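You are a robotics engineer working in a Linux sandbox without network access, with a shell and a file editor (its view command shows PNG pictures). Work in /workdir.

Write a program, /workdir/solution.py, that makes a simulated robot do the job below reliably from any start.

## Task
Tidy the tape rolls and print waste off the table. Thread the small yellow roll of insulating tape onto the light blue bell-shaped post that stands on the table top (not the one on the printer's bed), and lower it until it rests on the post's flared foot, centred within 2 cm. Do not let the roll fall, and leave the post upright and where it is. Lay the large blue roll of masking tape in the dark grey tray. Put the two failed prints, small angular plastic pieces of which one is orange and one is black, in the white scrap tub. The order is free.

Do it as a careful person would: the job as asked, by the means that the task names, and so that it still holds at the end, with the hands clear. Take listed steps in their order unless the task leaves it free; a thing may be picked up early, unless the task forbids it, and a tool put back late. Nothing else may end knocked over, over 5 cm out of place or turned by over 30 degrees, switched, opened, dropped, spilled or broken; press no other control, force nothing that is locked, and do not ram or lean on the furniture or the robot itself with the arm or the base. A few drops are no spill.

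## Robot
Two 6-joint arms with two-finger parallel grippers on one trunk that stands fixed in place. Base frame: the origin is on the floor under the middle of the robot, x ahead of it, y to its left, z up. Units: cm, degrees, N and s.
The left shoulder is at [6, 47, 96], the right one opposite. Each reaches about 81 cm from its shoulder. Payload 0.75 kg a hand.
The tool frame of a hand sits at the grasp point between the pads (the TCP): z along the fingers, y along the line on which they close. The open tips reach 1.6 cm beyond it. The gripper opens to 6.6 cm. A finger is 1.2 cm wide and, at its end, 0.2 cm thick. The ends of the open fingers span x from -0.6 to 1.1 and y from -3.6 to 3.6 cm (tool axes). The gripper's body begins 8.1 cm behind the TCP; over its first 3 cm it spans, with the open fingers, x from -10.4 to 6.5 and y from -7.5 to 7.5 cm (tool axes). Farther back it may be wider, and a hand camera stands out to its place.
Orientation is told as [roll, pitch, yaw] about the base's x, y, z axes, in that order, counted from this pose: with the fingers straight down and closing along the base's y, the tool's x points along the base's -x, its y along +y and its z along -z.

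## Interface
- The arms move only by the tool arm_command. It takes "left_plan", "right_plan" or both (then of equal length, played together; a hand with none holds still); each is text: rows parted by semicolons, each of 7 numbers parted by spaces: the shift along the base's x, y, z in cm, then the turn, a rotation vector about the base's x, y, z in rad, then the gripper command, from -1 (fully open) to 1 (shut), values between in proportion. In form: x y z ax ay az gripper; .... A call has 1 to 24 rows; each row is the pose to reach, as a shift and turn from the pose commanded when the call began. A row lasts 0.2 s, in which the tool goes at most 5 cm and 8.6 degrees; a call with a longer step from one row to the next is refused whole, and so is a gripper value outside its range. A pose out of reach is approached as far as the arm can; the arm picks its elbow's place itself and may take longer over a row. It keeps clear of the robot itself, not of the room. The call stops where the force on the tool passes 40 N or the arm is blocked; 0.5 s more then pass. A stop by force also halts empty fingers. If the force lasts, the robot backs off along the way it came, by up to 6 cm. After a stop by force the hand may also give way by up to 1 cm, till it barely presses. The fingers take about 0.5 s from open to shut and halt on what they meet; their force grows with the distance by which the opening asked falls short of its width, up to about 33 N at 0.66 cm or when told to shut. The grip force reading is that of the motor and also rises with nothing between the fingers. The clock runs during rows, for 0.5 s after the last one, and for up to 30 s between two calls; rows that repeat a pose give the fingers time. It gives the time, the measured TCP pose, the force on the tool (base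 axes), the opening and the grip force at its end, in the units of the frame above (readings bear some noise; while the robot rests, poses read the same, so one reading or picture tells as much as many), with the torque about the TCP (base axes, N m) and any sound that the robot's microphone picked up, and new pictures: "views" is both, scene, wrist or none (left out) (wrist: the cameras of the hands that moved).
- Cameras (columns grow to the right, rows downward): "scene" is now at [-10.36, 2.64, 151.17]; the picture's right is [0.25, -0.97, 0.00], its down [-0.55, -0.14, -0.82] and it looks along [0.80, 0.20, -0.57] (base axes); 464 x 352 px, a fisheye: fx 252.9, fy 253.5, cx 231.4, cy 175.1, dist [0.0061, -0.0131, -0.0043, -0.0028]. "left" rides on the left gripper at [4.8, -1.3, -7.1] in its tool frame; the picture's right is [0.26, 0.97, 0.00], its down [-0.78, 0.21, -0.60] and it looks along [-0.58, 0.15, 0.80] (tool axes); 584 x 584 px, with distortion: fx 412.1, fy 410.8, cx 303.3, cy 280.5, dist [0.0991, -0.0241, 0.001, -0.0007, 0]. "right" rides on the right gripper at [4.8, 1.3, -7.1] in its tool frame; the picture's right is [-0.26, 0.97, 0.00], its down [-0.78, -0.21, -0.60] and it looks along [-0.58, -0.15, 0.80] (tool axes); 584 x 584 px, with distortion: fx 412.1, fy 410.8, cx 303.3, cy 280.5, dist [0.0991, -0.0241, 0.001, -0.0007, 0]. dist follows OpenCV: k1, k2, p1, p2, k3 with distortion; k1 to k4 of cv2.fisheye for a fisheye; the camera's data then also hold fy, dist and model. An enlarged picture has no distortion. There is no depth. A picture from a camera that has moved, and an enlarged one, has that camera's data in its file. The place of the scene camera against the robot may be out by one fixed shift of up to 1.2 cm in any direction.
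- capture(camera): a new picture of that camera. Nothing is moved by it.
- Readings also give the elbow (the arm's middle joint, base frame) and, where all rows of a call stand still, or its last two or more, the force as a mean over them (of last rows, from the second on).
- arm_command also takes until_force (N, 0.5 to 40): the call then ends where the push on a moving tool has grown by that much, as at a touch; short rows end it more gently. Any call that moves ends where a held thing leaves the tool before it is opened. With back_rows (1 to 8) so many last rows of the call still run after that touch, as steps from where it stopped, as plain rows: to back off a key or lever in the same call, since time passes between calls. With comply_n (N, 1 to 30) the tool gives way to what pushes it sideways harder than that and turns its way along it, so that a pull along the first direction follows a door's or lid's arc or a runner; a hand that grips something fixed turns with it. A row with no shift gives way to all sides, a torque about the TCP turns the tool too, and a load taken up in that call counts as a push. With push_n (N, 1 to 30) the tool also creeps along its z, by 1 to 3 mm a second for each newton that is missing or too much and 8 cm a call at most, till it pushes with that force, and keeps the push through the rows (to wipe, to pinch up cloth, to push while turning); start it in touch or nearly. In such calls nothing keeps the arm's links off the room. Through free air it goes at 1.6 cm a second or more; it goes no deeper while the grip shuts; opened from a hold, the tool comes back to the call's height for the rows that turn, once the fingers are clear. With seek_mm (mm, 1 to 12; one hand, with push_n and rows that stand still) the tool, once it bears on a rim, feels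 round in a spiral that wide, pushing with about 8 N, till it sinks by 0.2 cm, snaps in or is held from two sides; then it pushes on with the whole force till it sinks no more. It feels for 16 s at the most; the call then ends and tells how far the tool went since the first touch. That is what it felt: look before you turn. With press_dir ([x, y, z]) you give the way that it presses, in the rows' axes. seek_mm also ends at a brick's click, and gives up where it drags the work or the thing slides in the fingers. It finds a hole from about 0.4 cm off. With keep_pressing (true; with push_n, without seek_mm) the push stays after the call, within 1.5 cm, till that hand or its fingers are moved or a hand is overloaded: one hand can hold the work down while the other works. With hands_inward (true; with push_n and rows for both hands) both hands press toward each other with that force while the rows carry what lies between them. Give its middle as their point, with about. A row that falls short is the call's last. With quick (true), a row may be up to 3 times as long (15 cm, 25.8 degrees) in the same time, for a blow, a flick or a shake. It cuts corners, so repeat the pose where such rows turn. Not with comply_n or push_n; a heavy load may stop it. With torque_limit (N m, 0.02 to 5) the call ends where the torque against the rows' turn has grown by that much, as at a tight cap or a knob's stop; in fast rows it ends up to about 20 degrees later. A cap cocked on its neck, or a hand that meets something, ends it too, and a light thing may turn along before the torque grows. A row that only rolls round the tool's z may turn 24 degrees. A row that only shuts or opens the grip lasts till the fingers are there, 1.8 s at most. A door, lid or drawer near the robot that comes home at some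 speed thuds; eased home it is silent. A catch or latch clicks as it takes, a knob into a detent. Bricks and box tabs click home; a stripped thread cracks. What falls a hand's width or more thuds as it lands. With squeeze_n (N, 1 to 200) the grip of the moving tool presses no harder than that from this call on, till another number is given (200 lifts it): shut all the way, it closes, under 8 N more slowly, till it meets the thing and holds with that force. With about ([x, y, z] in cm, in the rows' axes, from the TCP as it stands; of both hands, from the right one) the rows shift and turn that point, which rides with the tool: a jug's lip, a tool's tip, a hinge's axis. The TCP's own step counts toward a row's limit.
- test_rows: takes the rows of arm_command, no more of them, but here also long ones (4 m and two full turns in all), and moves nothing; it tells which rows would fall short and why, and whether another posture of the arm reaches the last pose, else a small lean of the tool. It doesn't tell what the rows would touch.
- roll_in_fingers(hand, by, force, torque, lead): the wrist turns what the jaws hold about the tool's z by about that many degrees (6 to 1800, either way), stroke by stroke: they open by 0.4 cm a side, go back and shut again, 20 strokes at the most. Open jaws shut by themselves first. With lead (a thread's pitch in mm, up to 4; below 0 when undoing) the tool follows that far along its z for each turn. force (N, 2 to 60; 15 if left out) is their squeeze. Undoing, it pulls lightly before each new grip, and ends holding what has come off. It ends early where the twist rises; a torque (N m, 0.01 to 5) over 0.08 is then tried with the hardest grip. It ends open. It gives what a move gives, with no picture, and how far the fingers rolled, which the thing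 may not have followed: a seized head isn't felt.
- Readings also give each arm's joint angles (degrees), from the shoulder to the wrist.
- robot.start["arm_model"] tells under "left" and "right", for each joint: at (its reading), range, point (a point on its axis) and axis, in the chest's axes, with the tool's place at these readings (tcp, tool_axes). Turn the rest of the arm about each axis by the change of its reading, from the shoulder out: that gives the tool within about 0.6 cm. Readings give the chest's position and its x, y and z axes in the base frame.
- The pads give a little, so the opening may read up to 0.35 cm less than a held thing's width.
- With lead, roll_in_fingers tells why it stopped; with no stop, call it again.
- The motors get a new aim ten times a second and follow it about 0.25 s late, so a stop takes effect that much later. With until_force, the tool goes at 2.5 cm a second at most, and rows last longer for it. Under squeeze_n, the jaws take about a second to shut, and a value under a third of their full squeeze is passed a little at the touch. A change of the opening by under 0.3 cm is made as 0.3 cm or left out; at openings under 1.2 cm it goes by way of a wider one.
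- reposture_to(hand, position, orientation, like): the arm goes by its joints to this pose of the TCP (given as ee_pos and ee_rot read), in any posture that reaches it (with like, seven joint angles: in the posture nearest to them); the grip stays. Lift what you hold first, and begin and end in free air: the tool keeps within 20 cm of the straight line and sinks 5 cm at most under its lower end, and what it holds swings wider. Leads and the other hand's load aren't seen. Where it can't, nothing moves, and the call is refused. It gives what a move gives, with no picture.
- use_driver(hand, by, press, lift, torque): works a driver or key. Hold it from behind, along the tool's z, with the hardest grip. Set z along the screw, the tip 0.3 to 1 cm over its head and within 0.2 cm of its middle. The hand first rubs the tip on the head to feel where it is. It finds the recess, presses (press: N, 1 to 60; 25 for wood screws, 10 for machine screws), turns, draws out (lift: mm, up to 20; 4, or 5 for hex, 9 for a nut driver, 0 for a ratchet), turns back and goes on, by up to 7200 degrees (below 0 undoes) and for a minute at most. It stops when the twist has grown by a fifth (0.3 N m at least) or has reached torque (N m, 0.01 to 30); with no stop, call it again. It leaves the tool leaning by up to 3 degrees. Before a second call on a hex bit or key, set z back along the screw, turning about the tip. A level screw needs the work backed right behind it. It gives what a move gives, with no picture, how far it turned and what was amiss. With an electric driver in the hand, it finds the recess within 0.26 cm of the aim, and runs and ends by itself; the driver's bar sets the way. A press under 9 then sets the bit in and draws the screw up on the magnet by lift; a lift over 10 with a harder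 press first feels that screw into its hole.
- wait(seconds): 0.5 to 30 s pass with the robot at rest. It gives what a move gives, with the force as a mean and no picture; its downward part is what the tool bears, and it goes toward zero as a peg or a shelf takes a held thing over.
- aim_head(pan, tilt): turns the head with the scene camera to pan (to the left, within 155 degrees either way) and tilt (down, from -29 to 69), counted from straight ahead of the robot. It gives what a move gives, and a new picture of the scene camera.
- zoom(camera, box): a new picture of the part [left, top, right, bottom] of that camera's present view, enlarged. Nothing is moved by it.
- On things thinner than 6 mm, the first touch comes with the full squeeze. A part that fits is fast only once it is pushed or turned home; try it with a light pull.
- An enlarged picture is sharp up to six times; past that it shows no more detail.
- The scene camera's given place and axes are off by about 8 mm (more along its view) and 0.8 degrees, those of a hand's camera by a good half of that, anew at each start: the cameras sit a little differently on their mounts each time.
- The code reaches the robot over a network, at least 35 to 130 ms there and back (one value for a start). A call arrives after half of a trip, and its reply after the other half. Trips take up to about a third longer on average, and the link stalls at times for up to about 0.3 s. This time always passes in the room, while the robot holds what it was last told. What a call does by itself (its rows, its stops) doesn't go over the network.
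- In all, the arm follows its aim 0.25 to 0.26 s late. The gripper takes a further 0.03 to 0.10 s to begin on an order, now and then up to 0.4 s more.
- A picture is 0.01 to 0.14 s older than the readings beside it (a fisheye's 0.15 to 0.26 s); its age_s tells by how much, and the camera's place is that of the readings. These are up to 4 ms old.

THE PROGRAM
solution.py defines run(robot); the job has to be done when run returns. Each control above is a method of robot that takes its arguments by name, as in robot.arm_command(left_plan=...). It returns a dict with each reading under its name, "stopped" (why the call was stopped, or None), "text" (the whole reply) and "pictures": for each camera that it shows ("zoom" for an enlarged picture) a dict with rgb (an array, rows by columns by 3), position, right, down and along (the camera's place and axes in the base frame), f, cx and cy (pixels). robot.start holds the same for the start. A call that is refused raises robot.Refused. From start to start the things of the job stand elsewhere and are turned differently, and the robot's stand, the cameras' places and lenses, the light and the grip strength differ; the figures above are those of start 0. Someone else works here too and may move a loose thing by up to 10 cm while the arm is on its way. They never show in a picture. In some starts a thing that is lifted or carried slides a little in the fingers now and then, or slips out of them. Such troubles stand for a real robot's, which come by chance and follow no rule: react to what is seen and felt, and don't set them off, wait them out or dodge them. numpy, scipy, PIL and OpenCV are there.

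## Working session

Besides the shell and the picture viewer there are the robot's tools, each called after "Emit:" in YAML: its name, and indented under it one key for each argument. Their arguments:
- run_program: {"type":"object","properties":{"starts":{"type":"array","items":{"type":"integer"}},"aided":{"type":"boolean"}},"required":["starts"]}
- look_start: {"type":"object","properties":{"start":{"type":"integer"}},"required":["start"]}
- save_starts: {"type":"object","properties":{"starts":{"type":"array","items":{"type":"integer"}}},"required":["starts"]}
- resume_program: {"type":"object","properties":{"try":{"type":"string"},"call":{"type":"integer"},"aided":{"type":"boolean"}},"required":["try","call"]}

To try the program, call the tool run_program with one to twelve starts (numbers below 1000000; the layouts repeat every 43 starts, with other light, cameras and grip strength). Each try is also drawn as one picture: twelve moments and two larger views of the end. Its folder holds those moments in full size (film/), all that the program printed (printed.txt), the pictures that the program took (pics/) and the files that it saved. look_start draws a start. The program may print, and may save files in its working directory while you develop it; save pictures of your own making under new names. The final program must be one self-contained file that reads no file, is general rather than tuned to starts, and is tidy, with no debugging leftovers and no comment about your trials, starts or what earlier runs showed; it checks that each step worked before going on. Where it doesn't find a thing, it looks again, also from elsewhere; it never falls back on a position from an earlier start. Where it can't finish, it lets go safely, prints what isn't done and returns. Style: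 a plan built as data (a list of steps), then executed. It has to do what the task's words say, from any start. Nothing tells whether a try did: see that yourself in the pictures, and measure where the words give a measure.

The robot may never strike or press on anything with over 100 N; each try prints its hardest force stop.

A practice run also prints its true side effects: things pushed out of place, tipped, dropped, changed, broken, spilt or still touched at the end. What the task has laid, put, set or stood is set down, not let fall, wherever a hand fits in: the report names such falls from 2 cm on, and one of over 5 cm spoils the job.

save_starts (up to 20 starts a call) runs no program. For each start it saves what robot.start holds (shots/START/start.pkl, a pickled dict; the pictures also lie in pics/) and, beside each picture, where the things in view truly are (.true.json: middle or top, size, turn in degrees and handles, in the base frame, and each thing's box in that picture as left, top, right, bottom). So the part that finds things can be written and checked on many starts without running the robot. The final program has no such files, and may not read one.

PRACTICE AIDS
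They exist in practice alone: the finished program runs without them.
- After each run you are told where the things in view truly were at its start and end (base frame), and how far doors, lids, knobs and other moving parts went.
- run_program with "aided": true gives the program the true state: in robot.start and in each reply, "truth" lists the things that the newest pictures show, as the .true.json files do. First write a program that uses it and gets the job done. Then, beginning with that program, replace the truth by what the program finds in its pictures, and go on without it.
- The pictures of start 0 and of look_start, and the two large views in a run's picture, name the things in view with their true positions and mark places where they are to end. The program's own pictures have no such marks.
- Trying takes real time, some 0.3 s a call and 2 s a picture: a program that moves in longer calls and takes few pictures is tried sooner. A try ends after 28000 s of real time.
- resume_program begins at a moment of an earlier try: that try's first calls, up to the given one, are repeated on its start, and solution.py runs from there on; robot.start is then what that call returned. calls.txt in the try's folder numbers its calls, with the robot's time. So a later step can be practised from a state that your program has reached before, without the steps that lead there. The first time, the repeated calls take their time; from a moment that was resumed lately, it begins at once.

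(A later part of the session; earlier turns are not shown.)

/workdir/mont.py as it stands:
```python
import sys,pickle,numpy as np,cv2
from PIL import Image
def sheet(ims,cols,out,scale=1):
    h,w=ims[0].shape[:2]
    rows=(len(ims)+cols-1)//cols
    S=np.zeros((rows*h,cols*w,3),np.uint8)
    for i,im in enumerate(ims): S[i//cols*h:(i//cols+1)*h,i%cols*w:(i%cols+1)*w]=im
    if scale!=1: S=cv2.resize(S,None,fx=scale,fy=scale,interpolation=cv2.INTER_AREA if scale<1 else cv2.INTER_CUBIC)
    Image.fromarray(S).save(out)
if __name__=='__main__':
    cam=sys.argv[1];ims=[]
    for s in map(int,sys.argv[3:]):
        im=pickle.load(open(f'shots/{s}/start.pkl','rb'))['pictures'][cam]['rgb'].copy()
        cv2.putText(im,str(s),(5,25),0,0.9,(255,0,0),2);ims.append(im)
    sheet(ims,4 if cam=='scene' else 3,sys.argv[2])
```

View /workdir/v/a.png

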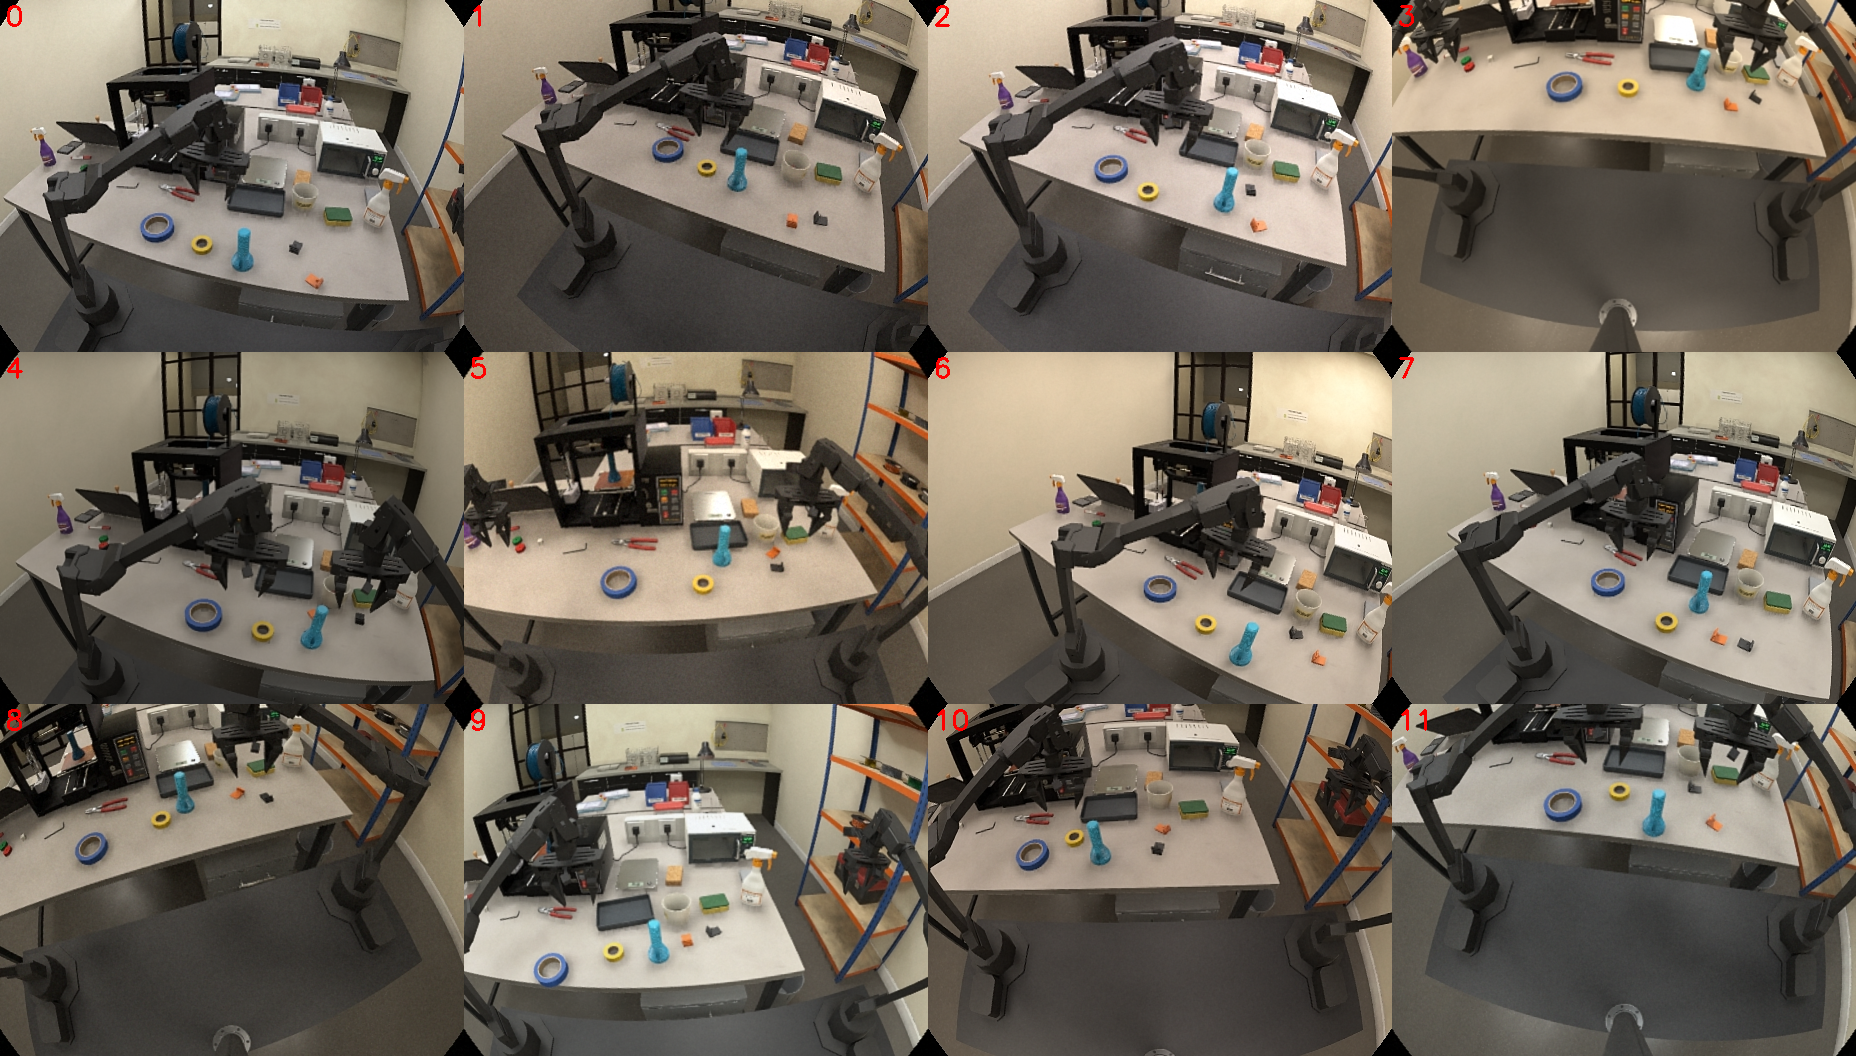

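View /workdir/v/c.png

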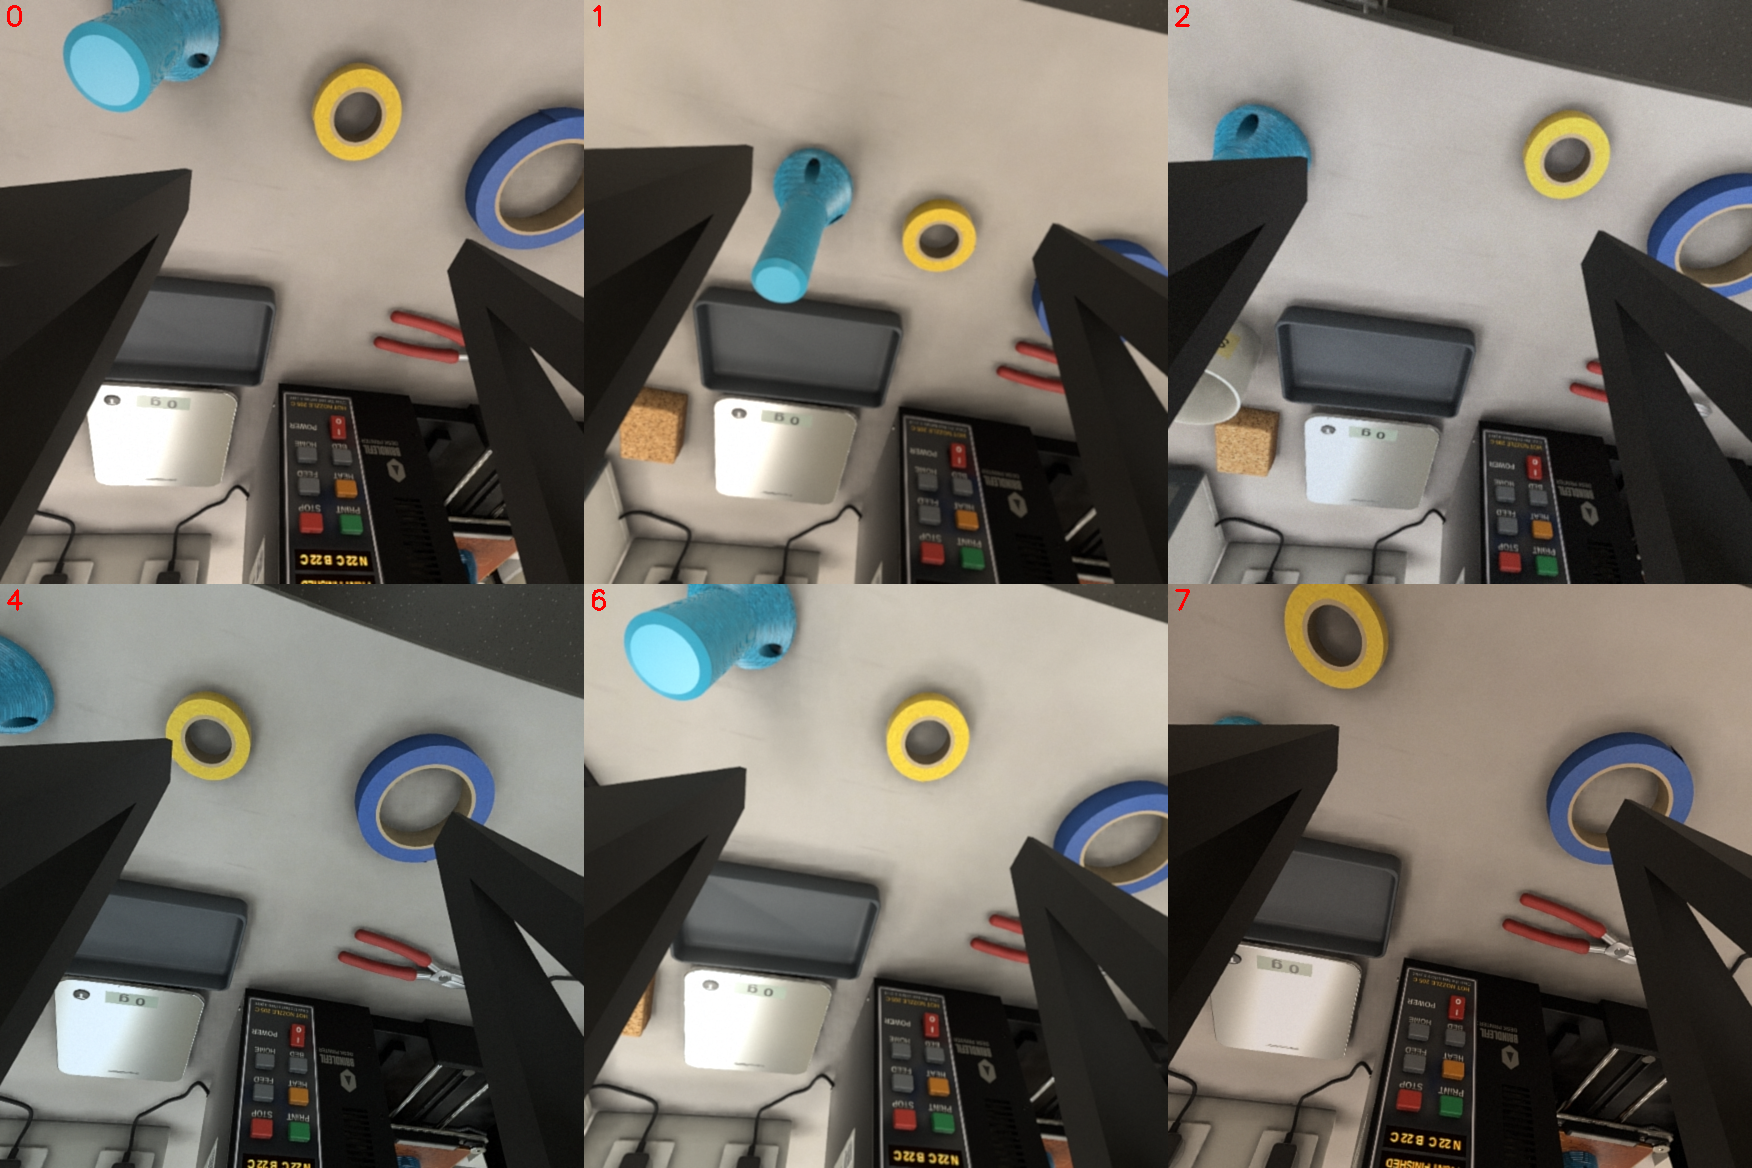

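View /workdir/v/d.png

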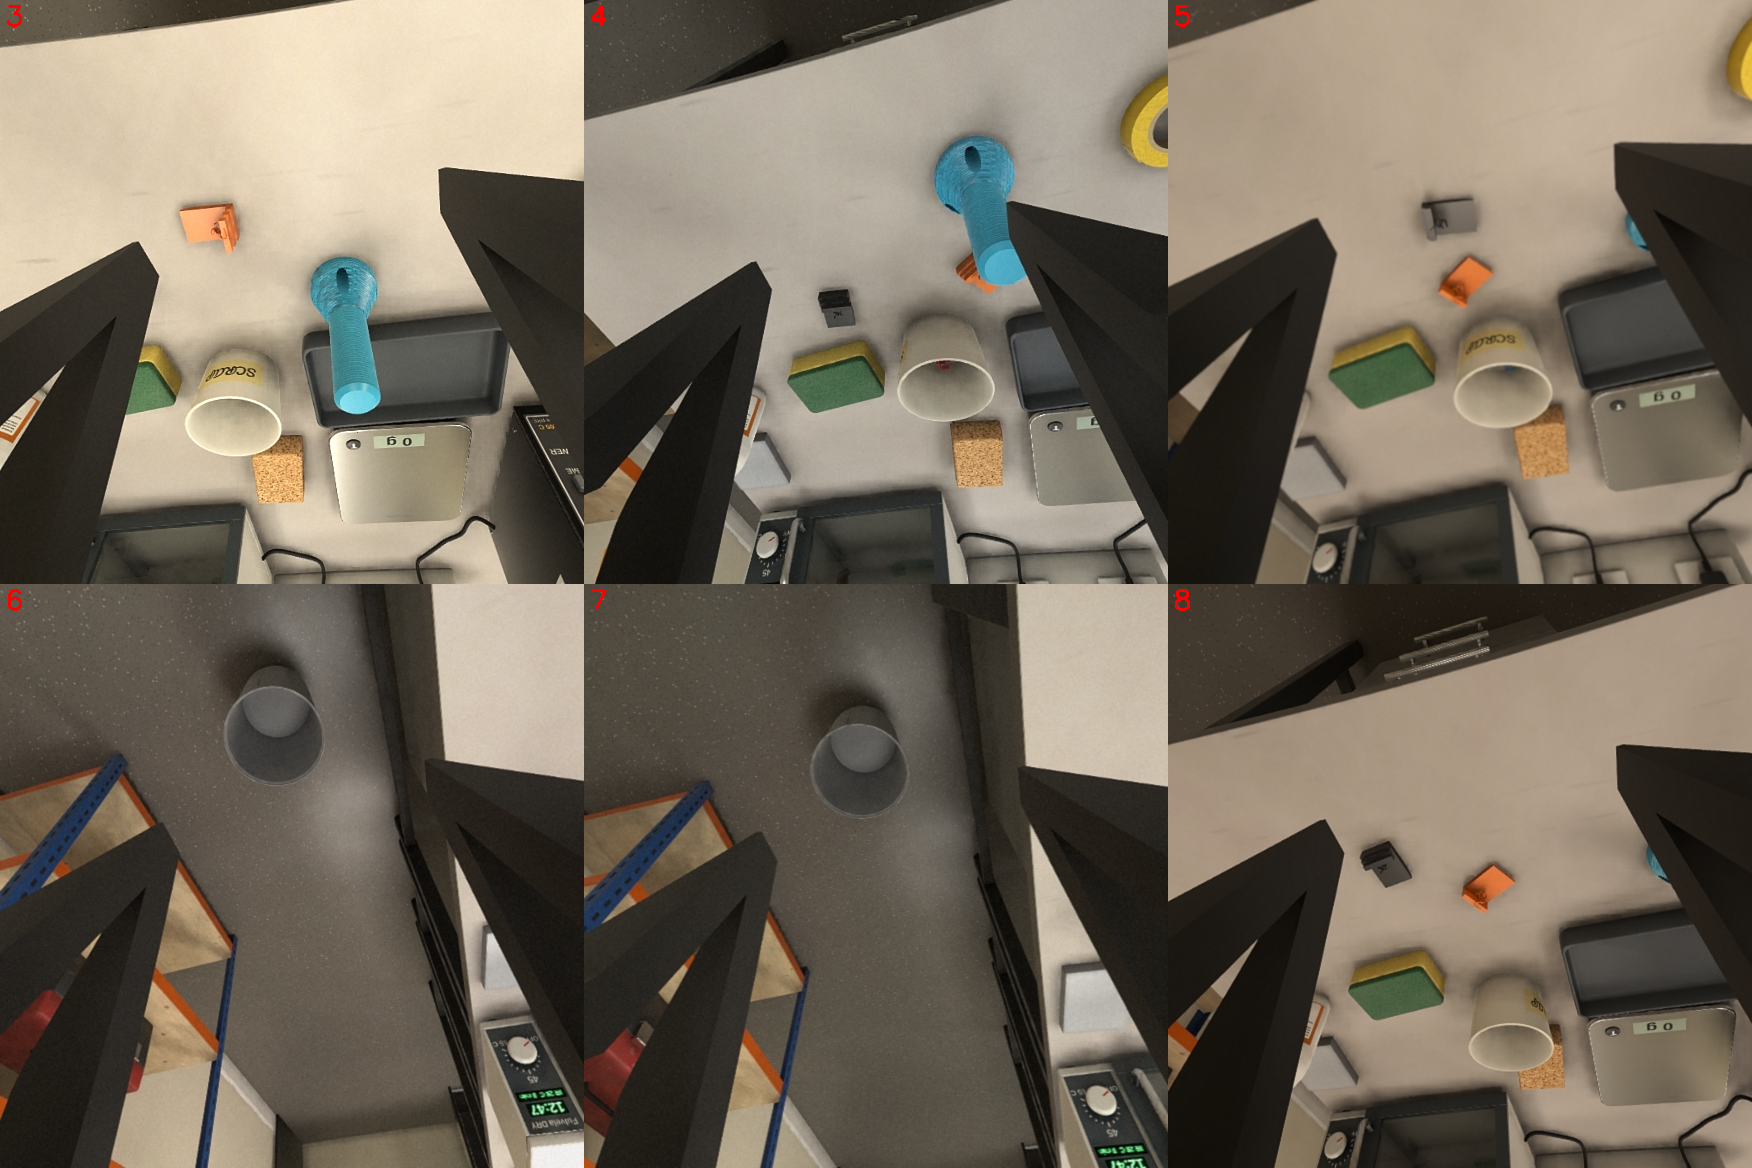

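```bash
cd /workdir; cat > solution.py <<'E'
import numpy as np, pickle, os, sys, time
from scipy.spatial.transform import Rotation as Rot
R0=np.diag([-1.,1,-1])
def run(robot):
    print(os.getcwd(), sys.version, [m for m in dir(robot) if not m.startswith('_')])
    s=robot.start
    print(s.keys())
    r=robot.aim_head(pan=0,tilt=45)
    print(r['text'])
    print(r['truth'])
    for t in r['truth'] if isinstance(r['truth'],list) else []:
        pass
    r=robot.zoom(camera='scene',box=[120,40,300,175])
    print(r['text'], {k:(v if k!='rgb' else v.shape) for k,v in r['pictures']['zoom'].items()})
    r=robot.zoom(camera='scene',box=[200,150,300,230])
    print(r['text'], {k:(v if k!='rgb' else v.shape) for k,v in r['pictures']['zoom'].items()})
    r=robot.zoom(camera='left',box=[100,100,400,400])
    print(r['text'], {k:(v if k!='rgb' else v.shape) for k,v in r['pictures']['zoom'].items()})
    r=robot.test_rows(right_plan='0 10 0 0 0 0 -1; 50 30 0 0 0 0 -1')
    print(r)
    r=robot.arm_command(right_plan='0 4 0 0 0 0 -1; 0 8 0 0 0 0 -1;0 12 0 0 0 0 -1;0 16 0 0 0 0 -1;0 20 0 0 0 0 -1',views='wrist')
    print(r['text'])
    r=robot.wait(seconds=1); print(r['text'])
    r=robot.capture(camera='right'); print(r['text'], r.keys())
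    try:
        print(os.listdir('/workdir'))
    except Exception as e: print(e)
    open('test.txt','w').write('x')
E
```

```text
(no output)
```

Emit:
run_program:
  starts: [1]
  aided: true

```text
start 1: the program ran to its end; ended at 5 s after 8 calls; force stops 0; side effects: none; picture: runs/005_start1/film.png
truly, at the start (base frame, cm): insulating tape middle [42.0, 25.9, 90.9], turned -178.0 degrees; light blue printed post middle [40.1, 14.8, 96.9], turned -90.0 degrees; masking tape middle [45.0, 42.2, 91.2], turned 0.0 degrees; finished parts tray middle [58.5, 15.5, 91.4], turned -88.0 degrees; failed print middle [32.7, -4.5, 91.3], turned 5.0 degrees; scrap tub middle [51.7, -1.4, 93.5], turned 1.0 degrees; failed print middle [36.2, -13.3, 91.3], turned -80.0 degrees; bed cleaner spray trigger middle [55.5, -31.7, 108.0], turned to -0.0 degrees (shut 0.0, open 20.0); bed cleaner spray middle [57.0, -29.0, 101.2], turned 60.0 degrees; stop key middle [65.4, 30.7, 106.1], slid to -0.0 (shut 0.0, open 0.3); feed key middle [65.4, 30.7, 103.0], slid to -0.0 (shut 0.0, open 0.3); print key middle [65.4, 34.3, 106.1], slid to -0.0 (shut 0.0, open 0.3); home key middle [65.4, 30.7, 99.9], slid to -0.0 (shut 0.0, open 0.3); heat key middle [65.4, 34.3, 103.0], slid to -0.0 (shut 0.0, open 0.3); bed key middle [65.4, 34.3, 99.9], slid to -0.0 (shut 0.0, open 0.3); printer power switch middle [65.2, 34.3, 96.7], turned to 14.0 degrees (shut -14.0, open 14.0)
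truly, at the end (base frame, cm): insulating tape middle [42.0, 25.9, 90.9], turned -178.0 degrees; light blue printed post middle [40.1, 14.8, 96.9], turned -90.0 degrees; masking tape middle [45.0, 42.2, 91.2], turned 0.0 degrees; finished parts tray middle [58.5, 15.5, 91.4], turned -88.0 degrees; failed print middle [32.7, -4.5, 91.3], turned 5.0 degrees; scrap tub middle [51.7, -1.4, 93.5], turned 1.0 degrees; failed print middle [36.2, -13.3, 91.3], turned -80.0 degrees; bed cleaner spray trigger middle [55.5, -31.7, 108.0], turned to -0.0 degrees (shut 0.0, open 20.0); bed cleaner spray middle [57.0, -29.0, 101.2], turned 60.0 degrees; sponge middle [56.0, -14.0, 91.6]; stop key middle [65.4, 30.7, 106.1], slid to -0.0 (shut 0.0, open 0.3); feed key middle [65.4, 30.7, 103.0], slid to -0.0 (shut 0.0, open 0.3); print key middle [65.4, 34.3, 106.1], slid to -0.0 (shut 0.0, open 0.3); home key middle [65.4, 30.7, 99.9], slid to -0.0 (shut 0.0, open 0.3); heat key middle [65.4, 34.3, 103.0], slid to -0.0 (shut 0.0, open 0.3); bed key middle [65.4, 34.3, 99.9], slid to -0.0 (shut 0.0, open 0.3)
truly, parts that move: bed cleaner spray trigger turns from 0 (shut) to 20 (open) degrees: -0 at the start, -0 to -0 on the way, -0 at the end; stop key slides from 0 (shut) to 3 (open) mm: -0 at the start, -0 to -0 on the way, -0 at the end; feed key slides from 0 (shut) to 3 (open) mm: -0 at the start, -0 to -0 on the way, -0 at the end; print key slides from 0 (shut) to 3 (open) mm: -0 at the start, -0 to -0 on the way, -0 at the end; home key slides from 0 (shut) to 3 (open) mm: -0 at the start, -0 to -0 on the way, -0 at the end; heat key slides from 0 (shut) to 3 (open) mm: -0 at the start, -0 to -0 on the way, -0 at the end; bed key slides from 0 (shut) to 3 (open) mm: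 -0 at the start, -0 to -0 on the way, -0 at the end; printer power switch turns from -14 (shut) to 14 (open) degrees: 14 at the start, 14 to 14 on the way, 14 at the end
slides', 'axis': [1.0, 0.0, 0.0], 'now': -0.0, 'shut_open': [0.0, 0.3]}, {'name': 'home key', 'centre': [65.4, 30.7, 99.9], 'handles': [[65.0, 30.7, 99.9]], 'moves': 'slides', 'axis': [1.0, 0.0, 0.0], 'now': -0.0, 'shut_open': [0.0, 0.3]}, {'name': 'heat key', 'centre': [65.4, 34.3, 103.0], 'handles': [[65.0, 34.3, 103.0]], 'moves': 'slides', 'axis': [1.0, 0.0, 0.0], 'now': -0.0, 'shut_open': [0.0, 0.3]}, {'name': 'bed key', 'centre': [65.4, 34.3, 99.9], 'handles': [[65.0, 34.3, 99.9]], 'moves': 'slides', 'axis': [1.0, 0.0, 0.0], 'now': -0.0, 'shut_open': [0.0, 0.3]}, {'name': 'printer power switch', 'centre': [65.2, 34.3, 96.7], 'handles': [[64.8, 34.3, 96.8]], 'moves': 'turns', 'axis': [0.0, 1.0, 0.0], 'pivot': [65.5, 34.3, 96.6], 'now': 14.0, 'shut_open': [-14.0, 14.0]}], 'pictures': {}}
t: 3.1
left_ee_pos: [29.68, 19.49, 115.65]
left_ee_rot: [0.5, 0.3, 0.0]
left_wrist_force: [0.5, -0.4, 1.3]
left_ft_torque: [0.2, 0.07, 0.0]
left_grip_width: 6.6
left_gripper_force: 0.0
left_joint angles: [49.3, 4.5, 0.0, 65.6, -0.1, 110.5, 49.2]
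left_elbow: [11.41, 40.71, 125.42]
right_ee_pos: [29.68, -27.33, 116.02]
right_ee_rot: [-0.4, 0.1, 0.0]
right_wrist_force: [-10.9, -8.6, -12.7]
right_ft_torque: [0.13, -0.3, -0.01]
right_grip_width: 6.6
right_gripper_force: 0.2
right_joint angles: [39.9, -6.6, 0.0, 78.1, -0.2, 108.9, 39.8]
right_elbow: [7.91, -45.4, 126.49]
right joints allow a turn about the tool's z of: [130.0, -210.0]
chest position: [0.01, 0.03, 95.99]
chest axes: [[1.0, 0.0, 0.0], [0.0, 1.0, 0.0], [0.0, 0.0, 1.0]]
head pan, tilt: [0.1, 45.0]
t: 4.7
left_ee_pos: [29.68, 19.48, 115.65]
left_ee_rot: [0.5, 0.3, 0.0]
left_wrist_force: [0.6, -0.2, 0.6]
left_mean force: [0.23, -0.13, 0.77]
left_ft_torque: [0.2, 0.07, 0.05]
left_grip_width: 6.6
left_gripper_force: 0.1
left_joint angles: [49.3, 4.5, 0.0, 65.6, -0.1, 110.5, 49.2]
left_elbow: [11.41, 40.71, 125.42]
right_ee_pos: [29.67, -27.14, 116.06]
right_ee_rot: [-0.4, 0.0, 0.1]
right_wrist_force: [-8.1, -8.8, -11.6]
right_mean force: [-9.45, -9.03, -13.43]
right_ft_torque: [0.23, -0.26, 0.05]
right_grip_width: 6.6
right_gripper_force: 0.1
right_joint angles: [40.1, -6.4, 0.0, 77.8, -0.2, 108.9, 39.9]
right_elbow: [8.0, -45.29, 126.49]
chest position: [0.01, 0.03, 95.99]
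chest axes: [[1.0, 0.0, 0.0], [0.0, 1.0, 0.0], [0.0, 0.0, 1.0]]
head pan, tilt: [0.1, 45.0]
taken dict_keys(['stopped', 'text', 'taken', 'truth', 'pictures'])
['tab.txt', 'shots', 'solution.py', 'v', 'mont.py', 'tab.py', 'pics', 'start0', 'runs']
```

```bash
cd /workdir; ls -R runs/005_start1 | head -60; cut -c1-700 runs/005_start1/printed.txt | grep -v "^left\|^right\|^chest\|^head" | head -40; cat runs/005_start1/calls.txt
```

```text
runs/005_start1:
calls.txt
film
film.png
pics
printed.txt
solution.py
test.txt

runs/005_start1/film:
00_0s.png
01_0s.png
02_0s.png
03_1s.png
04_1s.png
05_1s.png
06_1s.png
07_1s.png
08_1s.png
09_5s.png
10_5s.png
11_5s.png

runs/005_start1/pics:
000_left.json
000_left.png
000_right.json
000_right.png
000_scene.json
000_scene.png
001_scene.json
001_scene.png
002_zoom.json
002_zoom.png
003_zoom.json
003_zoom.png
004_zoom.json
004_zoom.png
006_right.json
006_right.png
008_right.json
008_right.png
/workdir/runs/005_start1 3.13.15 (main, Aug  5 2026, 12:25:43) [GCC 15.3.0] ['Refused', 'start']
dict_keys(['stopped', 'text', 't', 'left_ee_pos', 'left_ee_rot', 'left_wrist_force', 'left_ft_torque', 'left_grip_width', 'left_gripper_force', 'left_joint angles', 'left_elbow', 'right_ee_pos', 'right_ee_rot', 'right_wrist_force', 'right_ft_torque', 'right_grip_width', 'right_gripper_force', 'right_joint angles', 'right_elbow', 'chest position', 'chest axes', 'head pan, tilt', 'truth', 'pictures', 'arm_model'])
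t: 1.3
[{'name': 'insulating tape', 'centre': [42.0, 25.9, 90.9], 'size': [6.2, 6.2, 1.9], 'yaw': -178.0, 'tilt': 0, 'foot_top_z': [90.0, 91.9]}, {'name': 'light blue printed post', 'centre': [40.1, 14.8, 96.9], 'size': [6.3, 6.3, 13.8], 'yaw': -90.0, 'tilt': 0, 'foot_top_z': [90.0, 103.8]}, {'name': 'masking tape', 'centre': [45.0, 42.2, 91.2], 'size': [11.2, 11.2, 2.5], 'yaw': 0.0, 'tilt': 0, 'foot_top_z': [90.0, 92.5]}, {'name': 'finished parts tray', 'centre': [58.5, 15.5, 91.4], 'size': [20.0, 13.0, 2.8], 'yaw': -88.0, 'tilt': 0, 'foot_top_z': [90.0, 92.8]}, {'name': 'failed print', 'centre': [32.7, -4.5, 91.3], 'size': [4.4, 3.4, 2.5], 'yaw': 5.0, 'tilt': 0, 'foot_top_z': [90.0, 92.5]}, {'nam
2.19 times; it has an f, cx and cy of its own {'position': array([-1.0980e+01,  1.0000e-02,  1.4931e+02]), 'right': array([ 0.0012, -1.    ,  0.    ]), 'down': array([-0.7073, -0.0008, -0.7069]), 'along': array([ 0.7069,  0.0008, -0.7073]), 'f': 554.7, 'cx': 292.5, 'cy': 409.0, 'age_s': 0.218, 'rgb': (464, 464, 3)}
4.48 times; it has an f, cx and cy of its own {'position': array([-1.0980e+01,  1.0000e-02,  1.4931e+02]), 'right': array([ 0.0011, -1.    ,  0.    ]), 'down': array([-0.7073, -0.0008, -0.7069]), 'along': array([ 0.7069,  0.0008, -0.7073]), 'f': 1132.7, 'cx': 143.7, 'cy': 161.9, 'age_s': 0.244, 'rgb': (464, 464, 3)}
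1.97 times; it has an f, cx and cy of its own {'position': array([ 24.84,  18.12, 122.79]), 'right': array([-0.2555,  0.9667,  0.0106]), 'down': array([0.7785, 0.1992, 0.5952]), 'along': array([ 0.5733,  0.1604, -0.8035]), 'f': 811.7, 'cx': 392.9, 'cy': 350.3, 'age_s': 0.128, 'rgb': (584, 584, 3)}
{'stopped': None, 'text': 'right hand would fall short: row 2 (row 2: joint 5 at its end (1 is at the shoulder); short by 34.5 cm and 0.0 degrees; no clear posture reaches the last pose from here)', 'right hand would fall short': 'row 2 (row 2: joint 5 at its end (1 is at the shoulder); short by 34.5 cm and 0.0 degrees; no clear posture reaches the last pose from here)', 'truth': [{'name': 'insulating tape', 'centre': [42.0, 25.9, 90.9], 'size': [6.2, 6.2, 1.9], 'yaw': -178.0, 'tilt': 0, 'foot_top_z': [90.0, 91.9]}, {'name': 'light blue printed post', 'centre': [40.1, 14.8, 96.9], 'size': [6.3, 6.3, 13.8], 'yaw': -90.0, 'tilt': 0, 'foot_top_z': [90.0, 103.8]}, {'name': 'masking tape', 'centr
t: 3.1
t: 4.7
taken dict_keys(['stopped', 'text', 'taken', 'truth', 'pictures'])
['tab.txt', 'shots', 'solution.py', 'v', 'mont.py', 'tab.py', 'pics', 'start0', 'runs']
1 1.3 s aim_head
2 1.4 s zoom
3 1.5 s zoom
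4 1.5 s zoom
5 1.6 s test_rows
6 3.1 s arm_command
7 4.7 s wait
8 4.8 s capture
```

View /workdir/runs/005_start1/film.png

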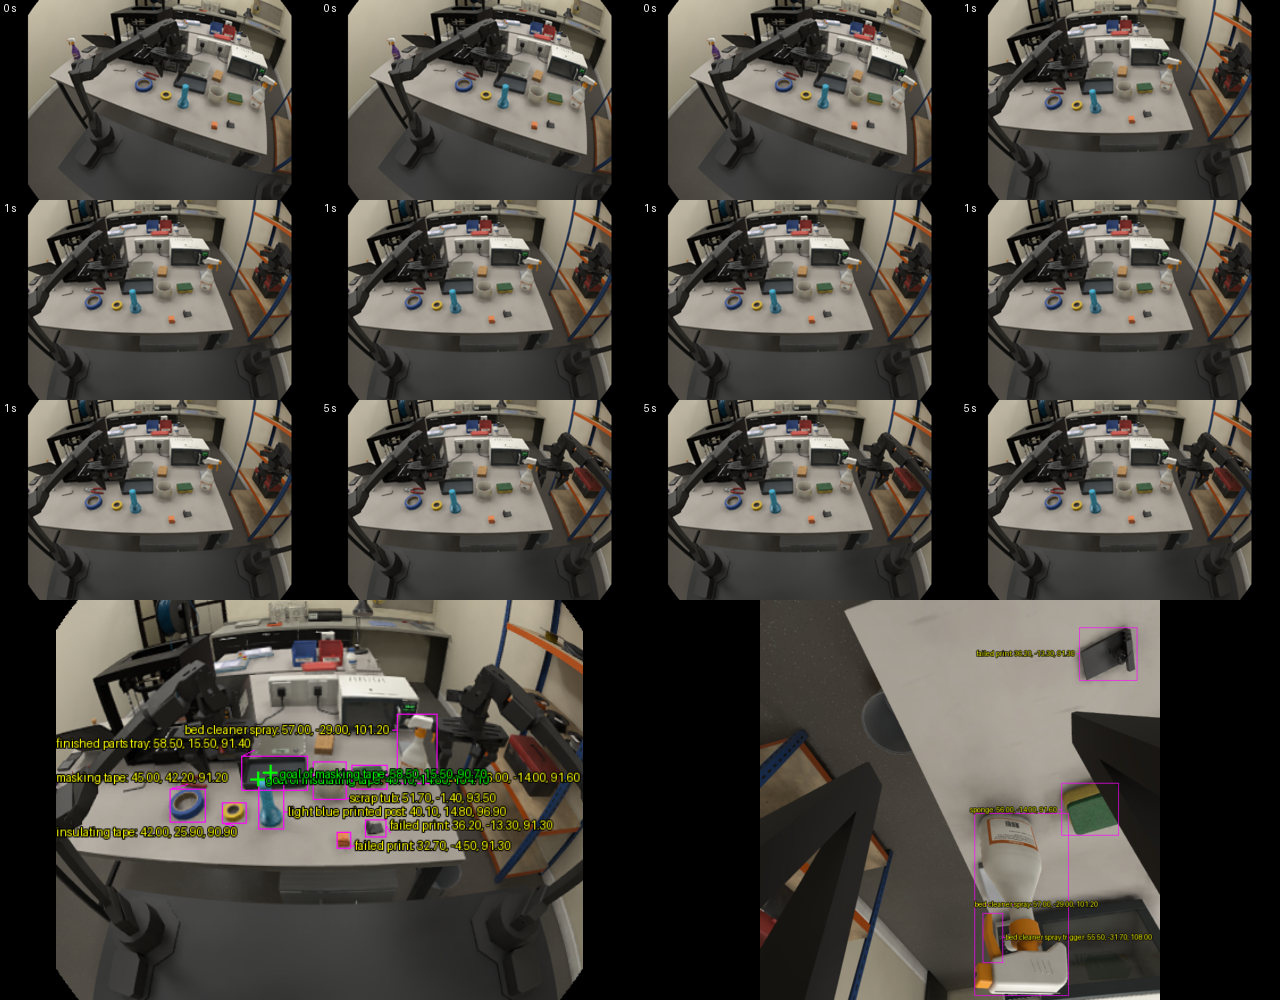

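```bash
cd /workdir; cat > dev.py <<'E'
import numpy as np, pickle
from scipy.spatial.transform import Rotation as Rot
R0=np.diag([-1.,1,-1])
SH={'left':np.array([6,47.,96]),'right':np.array([6,-47.,96])}
def rot_of(rpy): return Rot.from_euler('xyz',rpy,degrees=True).as_matrix()@R0
def tool(yaw,tilt,spin=0):
    return Rot.from_euler('ZYZ',[yaw,-tilt,spin],degrees=True).as_matrix()@R0
def az(h,p): return np.degrees(np.arctan2(p[1]-SH[h][1],p[0]-SH[h][0]))
class B:
    def __init__(s,robot):
        s.robot=robot; s.r=robot.start; s.g={'left':-1,'right':-1}; s.log=[]
    def pose(s,h): return np.array(s.r[h+'_ee_pos']),rot_of(s.r[h+'_ee_rot'])
    def go(s,h,p,R,g=None,v=3.5,w=7,hold=1,**kw):
        p0,Ra=s.pose(h); d=np.array(p,float)-p0; rv=Rot.from_matrix(R@Ra.T).as_rotvec()
        if g is not None: s.g[h]=g
        n=int(max(1,np.ceil(np.linalg.norm(d)/v),np.ceil(np.degrees(np.linalg.norm(rv))/w)))
        if n>24-hold:
            f=(22-hold)/n
            s.go(h,p0+d*f,Rot.from_rotvec(rv*f).as_matrix()@Ra,v=v,w=w,hold=0); return s.go(h,p,R,v=v,w=w,hold=hold,**kw)
        rows=[np.r_[d*f,rv*f,s.g[h]] for f in list(np.arange(1,n+1)/n)+[1]*hold]
        s.r=s.robot.arm_command(**{h+'_plan':';'.join(' '.join('%.4f'%x for x in r) for r in rows)},views='none',**kw)
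        p1,R1=s.pose(h)
        s.err=(p1-p,np.degrees(Rot.from_matrix(R1@R.T).as_rotvec()))
        if s.r['stopped']: print('STOP',s.r['stopped'])
        return s.r
    def pic(s,cam,box=None,tag=''):
        r=s.robot.capture(camera=cam) if box is None else s.robot.zoom(camera=cam,box=[float(x) for x in box])
        p=r['pictures'][cam if box is None else 'zoom']
        s.log.append(dict(cam=cam,box=box,tag=tag,pic=p,truth=r.get('truth'),r={k:v for k,v in s.r.items() if k not in('pictures','truth','text')}))
        return p,r.get('truth')
    def save(s): pickle.dump(s.log,open('log.pkl','wb'))
def sq(b,m=1.2):
    c=np.array([b[0]+b[2],b[1]+b[3]])/2; h=max(b[2]-b[0],b[3]-b[1])/2*m
    return [c[0]-h,c[1]-h,c[0]+h,c[1]+h]
E
cat > solution.py <<'E'
import sys; sys.path.insert(0,'/workdir')
from dev import *
def run(robot):
    b=B(robot)
    def zooms(cam,names):
        p,T=b.pic(cam)
        for t in T:
            if t['name'] in names and 'box' in t:
                try: b.pic(cam,np.clip(sq(t['box']),0,583),t['name'])
                except robot.Refused as e: print(e)
    b.go('right',[33,-12,106],tool(50,0)); zooms('right',['failed print','scrap tub'])
    b.go('right',[31,-12,99],tool(0,20)); zooms('right',['failed print','scrap tub'])
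    b.go('right',[36,-20,99],tool(90,20)); zooms('right',['failed print','scrap tub','light blue printed post'])
    b.go('right',[36,-2,104],tool(70,30)); zooms('right',['scrap tub','light blue printed post','insulating tape'])
    b.go('right',[36,-12,114],tool(60,20))
    b.go('left',[40,28,104],tool(-30,10)); zooms('left',['light blue printed post','insulating tape','finished parts tray'])
    b.go('left',[42,40,104],tool(-10,10)); zooms('left',['masking tape'])
    b.go('left',[33,25,115],tool(-45,0))
    b.go('right',[33,-5,120],tool(90,55)); b.pic('right')
    b.go('left',[33,25,115],tool(0,0)); b.pic('right')
    b.go('left',[33,25,115],tool(-90,0)); b.pic('right')
    b.go('left',[33,25,115],tool(-90,0),g=1,hold=4); b.pic('right'); b.pic('left')
    b.save()
E
```

```text
(no output)
```

Emit:
run_program:
  starts: [1]
  aided: true

```text
start 1: the program ran to its end; ended at 28 s after 23 calls; force stops 0; side effects: none; picture: runs/006_start1/film.png
truly, at the start (base frame, cm): insulating tape middle [42.0, 25.9, 90.9], turned -178.0 degrees; light blue printed post middle [40.1, 14.8, 96.9], turned -90.0 degrees; masking tape middle [45.0, 42.2, 91.2], turned 0.0 degrees; finished parts tray middle [58.5, 15.5, 91.4], turned -88.0 degrees; failed print middle [32.7, -4.5, 91.3], turned 5.0 degrees; scrap tub middle [51.7, -1.4, 93.5], turned 1.0 degrees; failed print middle [36.2, -13.3, 91.3], turned -80.0 degrees; bed cleaner spray trigger middle [55.5, -31.7, 108.0], turned to -0.0 degrees (shut 0.0, open 20.0); bed cleaner spray middle [57.0, -29.0, 101.2], turned 60.0 degrees; stop key middle [65.4, 30.7, 106.1], slid to -0.0 (shut 0.0, open 0.3); feed key middle [65.4, 30.7, 103.0], slid to -0.0 (shut 0.0, open 0.3);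 print key middle [65.4, 34.3, 106.1], slid to -0.0 (shut 0.0, open 0.3); home key middle [65.4, 30.7, 99.9], slid to -0.0 (shut 0.0, open 0.3); heat key middle [65.4, 34.3, 103.0], slid to -0.0 (shut 0.0, open 0.3); bed key middle [65.4, 34.3, 99.9], slid to -0.0 (shut 0.0, open 0.3); printer power switch middle [65.2, 34.3, 96.7], turned to 14.0 degrees (shut -14.0, open 14.0)
truly, at the end (base frame, cm): insulating tape middle [42.0, 25.9, 90.9], turned -178.0 degrees; light blue printed post middle [40.1, 14.8, 96.9], turned -90.0 degrees; masking tape middle [45.0, 42.2, 91.2], turned 0.0 degrees; finished parts tray middle [58.5, 15.5, 91.4], turned -88.0 degrees; failed print middle [32.7, -4.5, 91.3], turned 5.0 degrees; scrap tub middle [51.7, -1.4, 93.5], turned 1.0 degrees; failed print middle [36.2, -13.3, 91.3], turned -80.0 degrees; stop key middle [65.4, 30.7, 106.1], slid to -0.0 (shut 0.0, open 0.3); print key middle [65.4, 34.3, 106.1], slid to -0.0 (shut 0.0, open 0.3); feed key middle [65.4, 30.7, 103.0], slid to -0.0 (shut 0.0, open 0.3); heat key middle [65.4, 34.3, 103.0], slid to -0.0 (shut 0.0, open 0.3); home key middle [65.4, 30.7, 99.9], slid to -0.0 (shut 0.0, open 0.3); bed key middle [65.4, 34.3, 99.9], slid to -0.0 (shut 0.0, open 0.3); bed cleaner spray trigger middle [55.5, -31.7, 108.0], turned to -0.0 degrees (shut 0.0, open 20.0); sponge middle [56.0, -14.0, 91.6]; printer power switch middle [65.2, 34.3, 96.7], turned to 14.0 degrees (shut -14.0, open 14.0)
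truly, parts that move: bed cleaner spray trigger turns from 0 (shut) to 20 (open) degrees: -0 at the start, -0 to -0 on the way, -0 at the end; stop key slides from 0 (shut) to 3 (open) mm: -0 at the start, -0 to -0 on the way, -0 at the end; feed key slides from 0 (shut) to 3 (open) mm: -0 at the start, -0 to -0 on the way, -0 at the end; print key slides from 0 (shut) to 3 (open) mm: -0 at the start, -0 to -0 on the way, -0 at the end; home key slides from 0 (shut) to 3 (open) mm: -0 at the start, -0 to -0 on the way, -0 at the end; heat key slides from 0 (shut) to 3 (open) mm: -0 at the start, -0 to -0 on the way, -0 at the end; bed key slides from 0 (shut) to 3 (open) mm: -0 at the start, -0 to -0 on the way, -0 at the end; printer power switch turns from -14 (shut) to 14 (open) degrees: 14 at the start, 14 to 14 on the way, 14 at the end
```

```bash
cd /workdir; cat > showlog.py <<'E'
import sys,pickle,cv2,numpy as np
from mont import sheet
L=pickle.load(open(sys.argv[1]+'/log.pkl','rb'))
idx=[int(x) for x in sys.argv[4:]] or range(len(L))
ims=[]
for i in idx:
    e=L[i]; im=cv2.resize(e['pic']['rgb'],(584,584)); cv2.putText(im,f"{i} {e['cam']} {e['tag']}",(5,25),0,0.7,(255,0,0),2); ims.append(im)
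sheet(ims,4,sys.argv[2],float(sys.argv[3])); print(len(L))
E
python3 showlog.py runs/006_start1 v/a.png 0.75; python3 -c "
import pickle;L=pickle.load(open('/workdir/runs/006_start1/log.pkl','rb'));print(L[0]['truth'])" | cut -c1-600
```

```text
11
[{'name': 'insulating tape', 'centre': [42.0, 25.9, 90.9], 'size': [6.2, 6.2, 1.9], 'yaw': -178.0, 'tilt': 0, 'foot_top_z': [90.0, 91.9]}, {'name': 'light blue printed post', 'centre': [40.1, 14.8, 96.9], 'size': [6.3, 6.3, 13.8], 'yaw': -90.0, 'tilt': 0, 'foot_top_z': [90.0, 103.8]}, {'name': 'masking tape', 'centre': [45.0, 42.2, 91.2], 'size': [11.2, 11.2, 2.5], 'yaw': 0.0, 'tilt': 0, 'foot_top_z': [90.0, 92.5]}, {'name': 'finished parts tray', 'centre': [58.5, 15.5, 91.4], 'size': [20.0, 13.0, 2.8], 'yaw': -88.0, 'tilt': 0, 'foot_top_z': [90.0, 92.8]}, {'name': 'failed print', 'centre': [3
```

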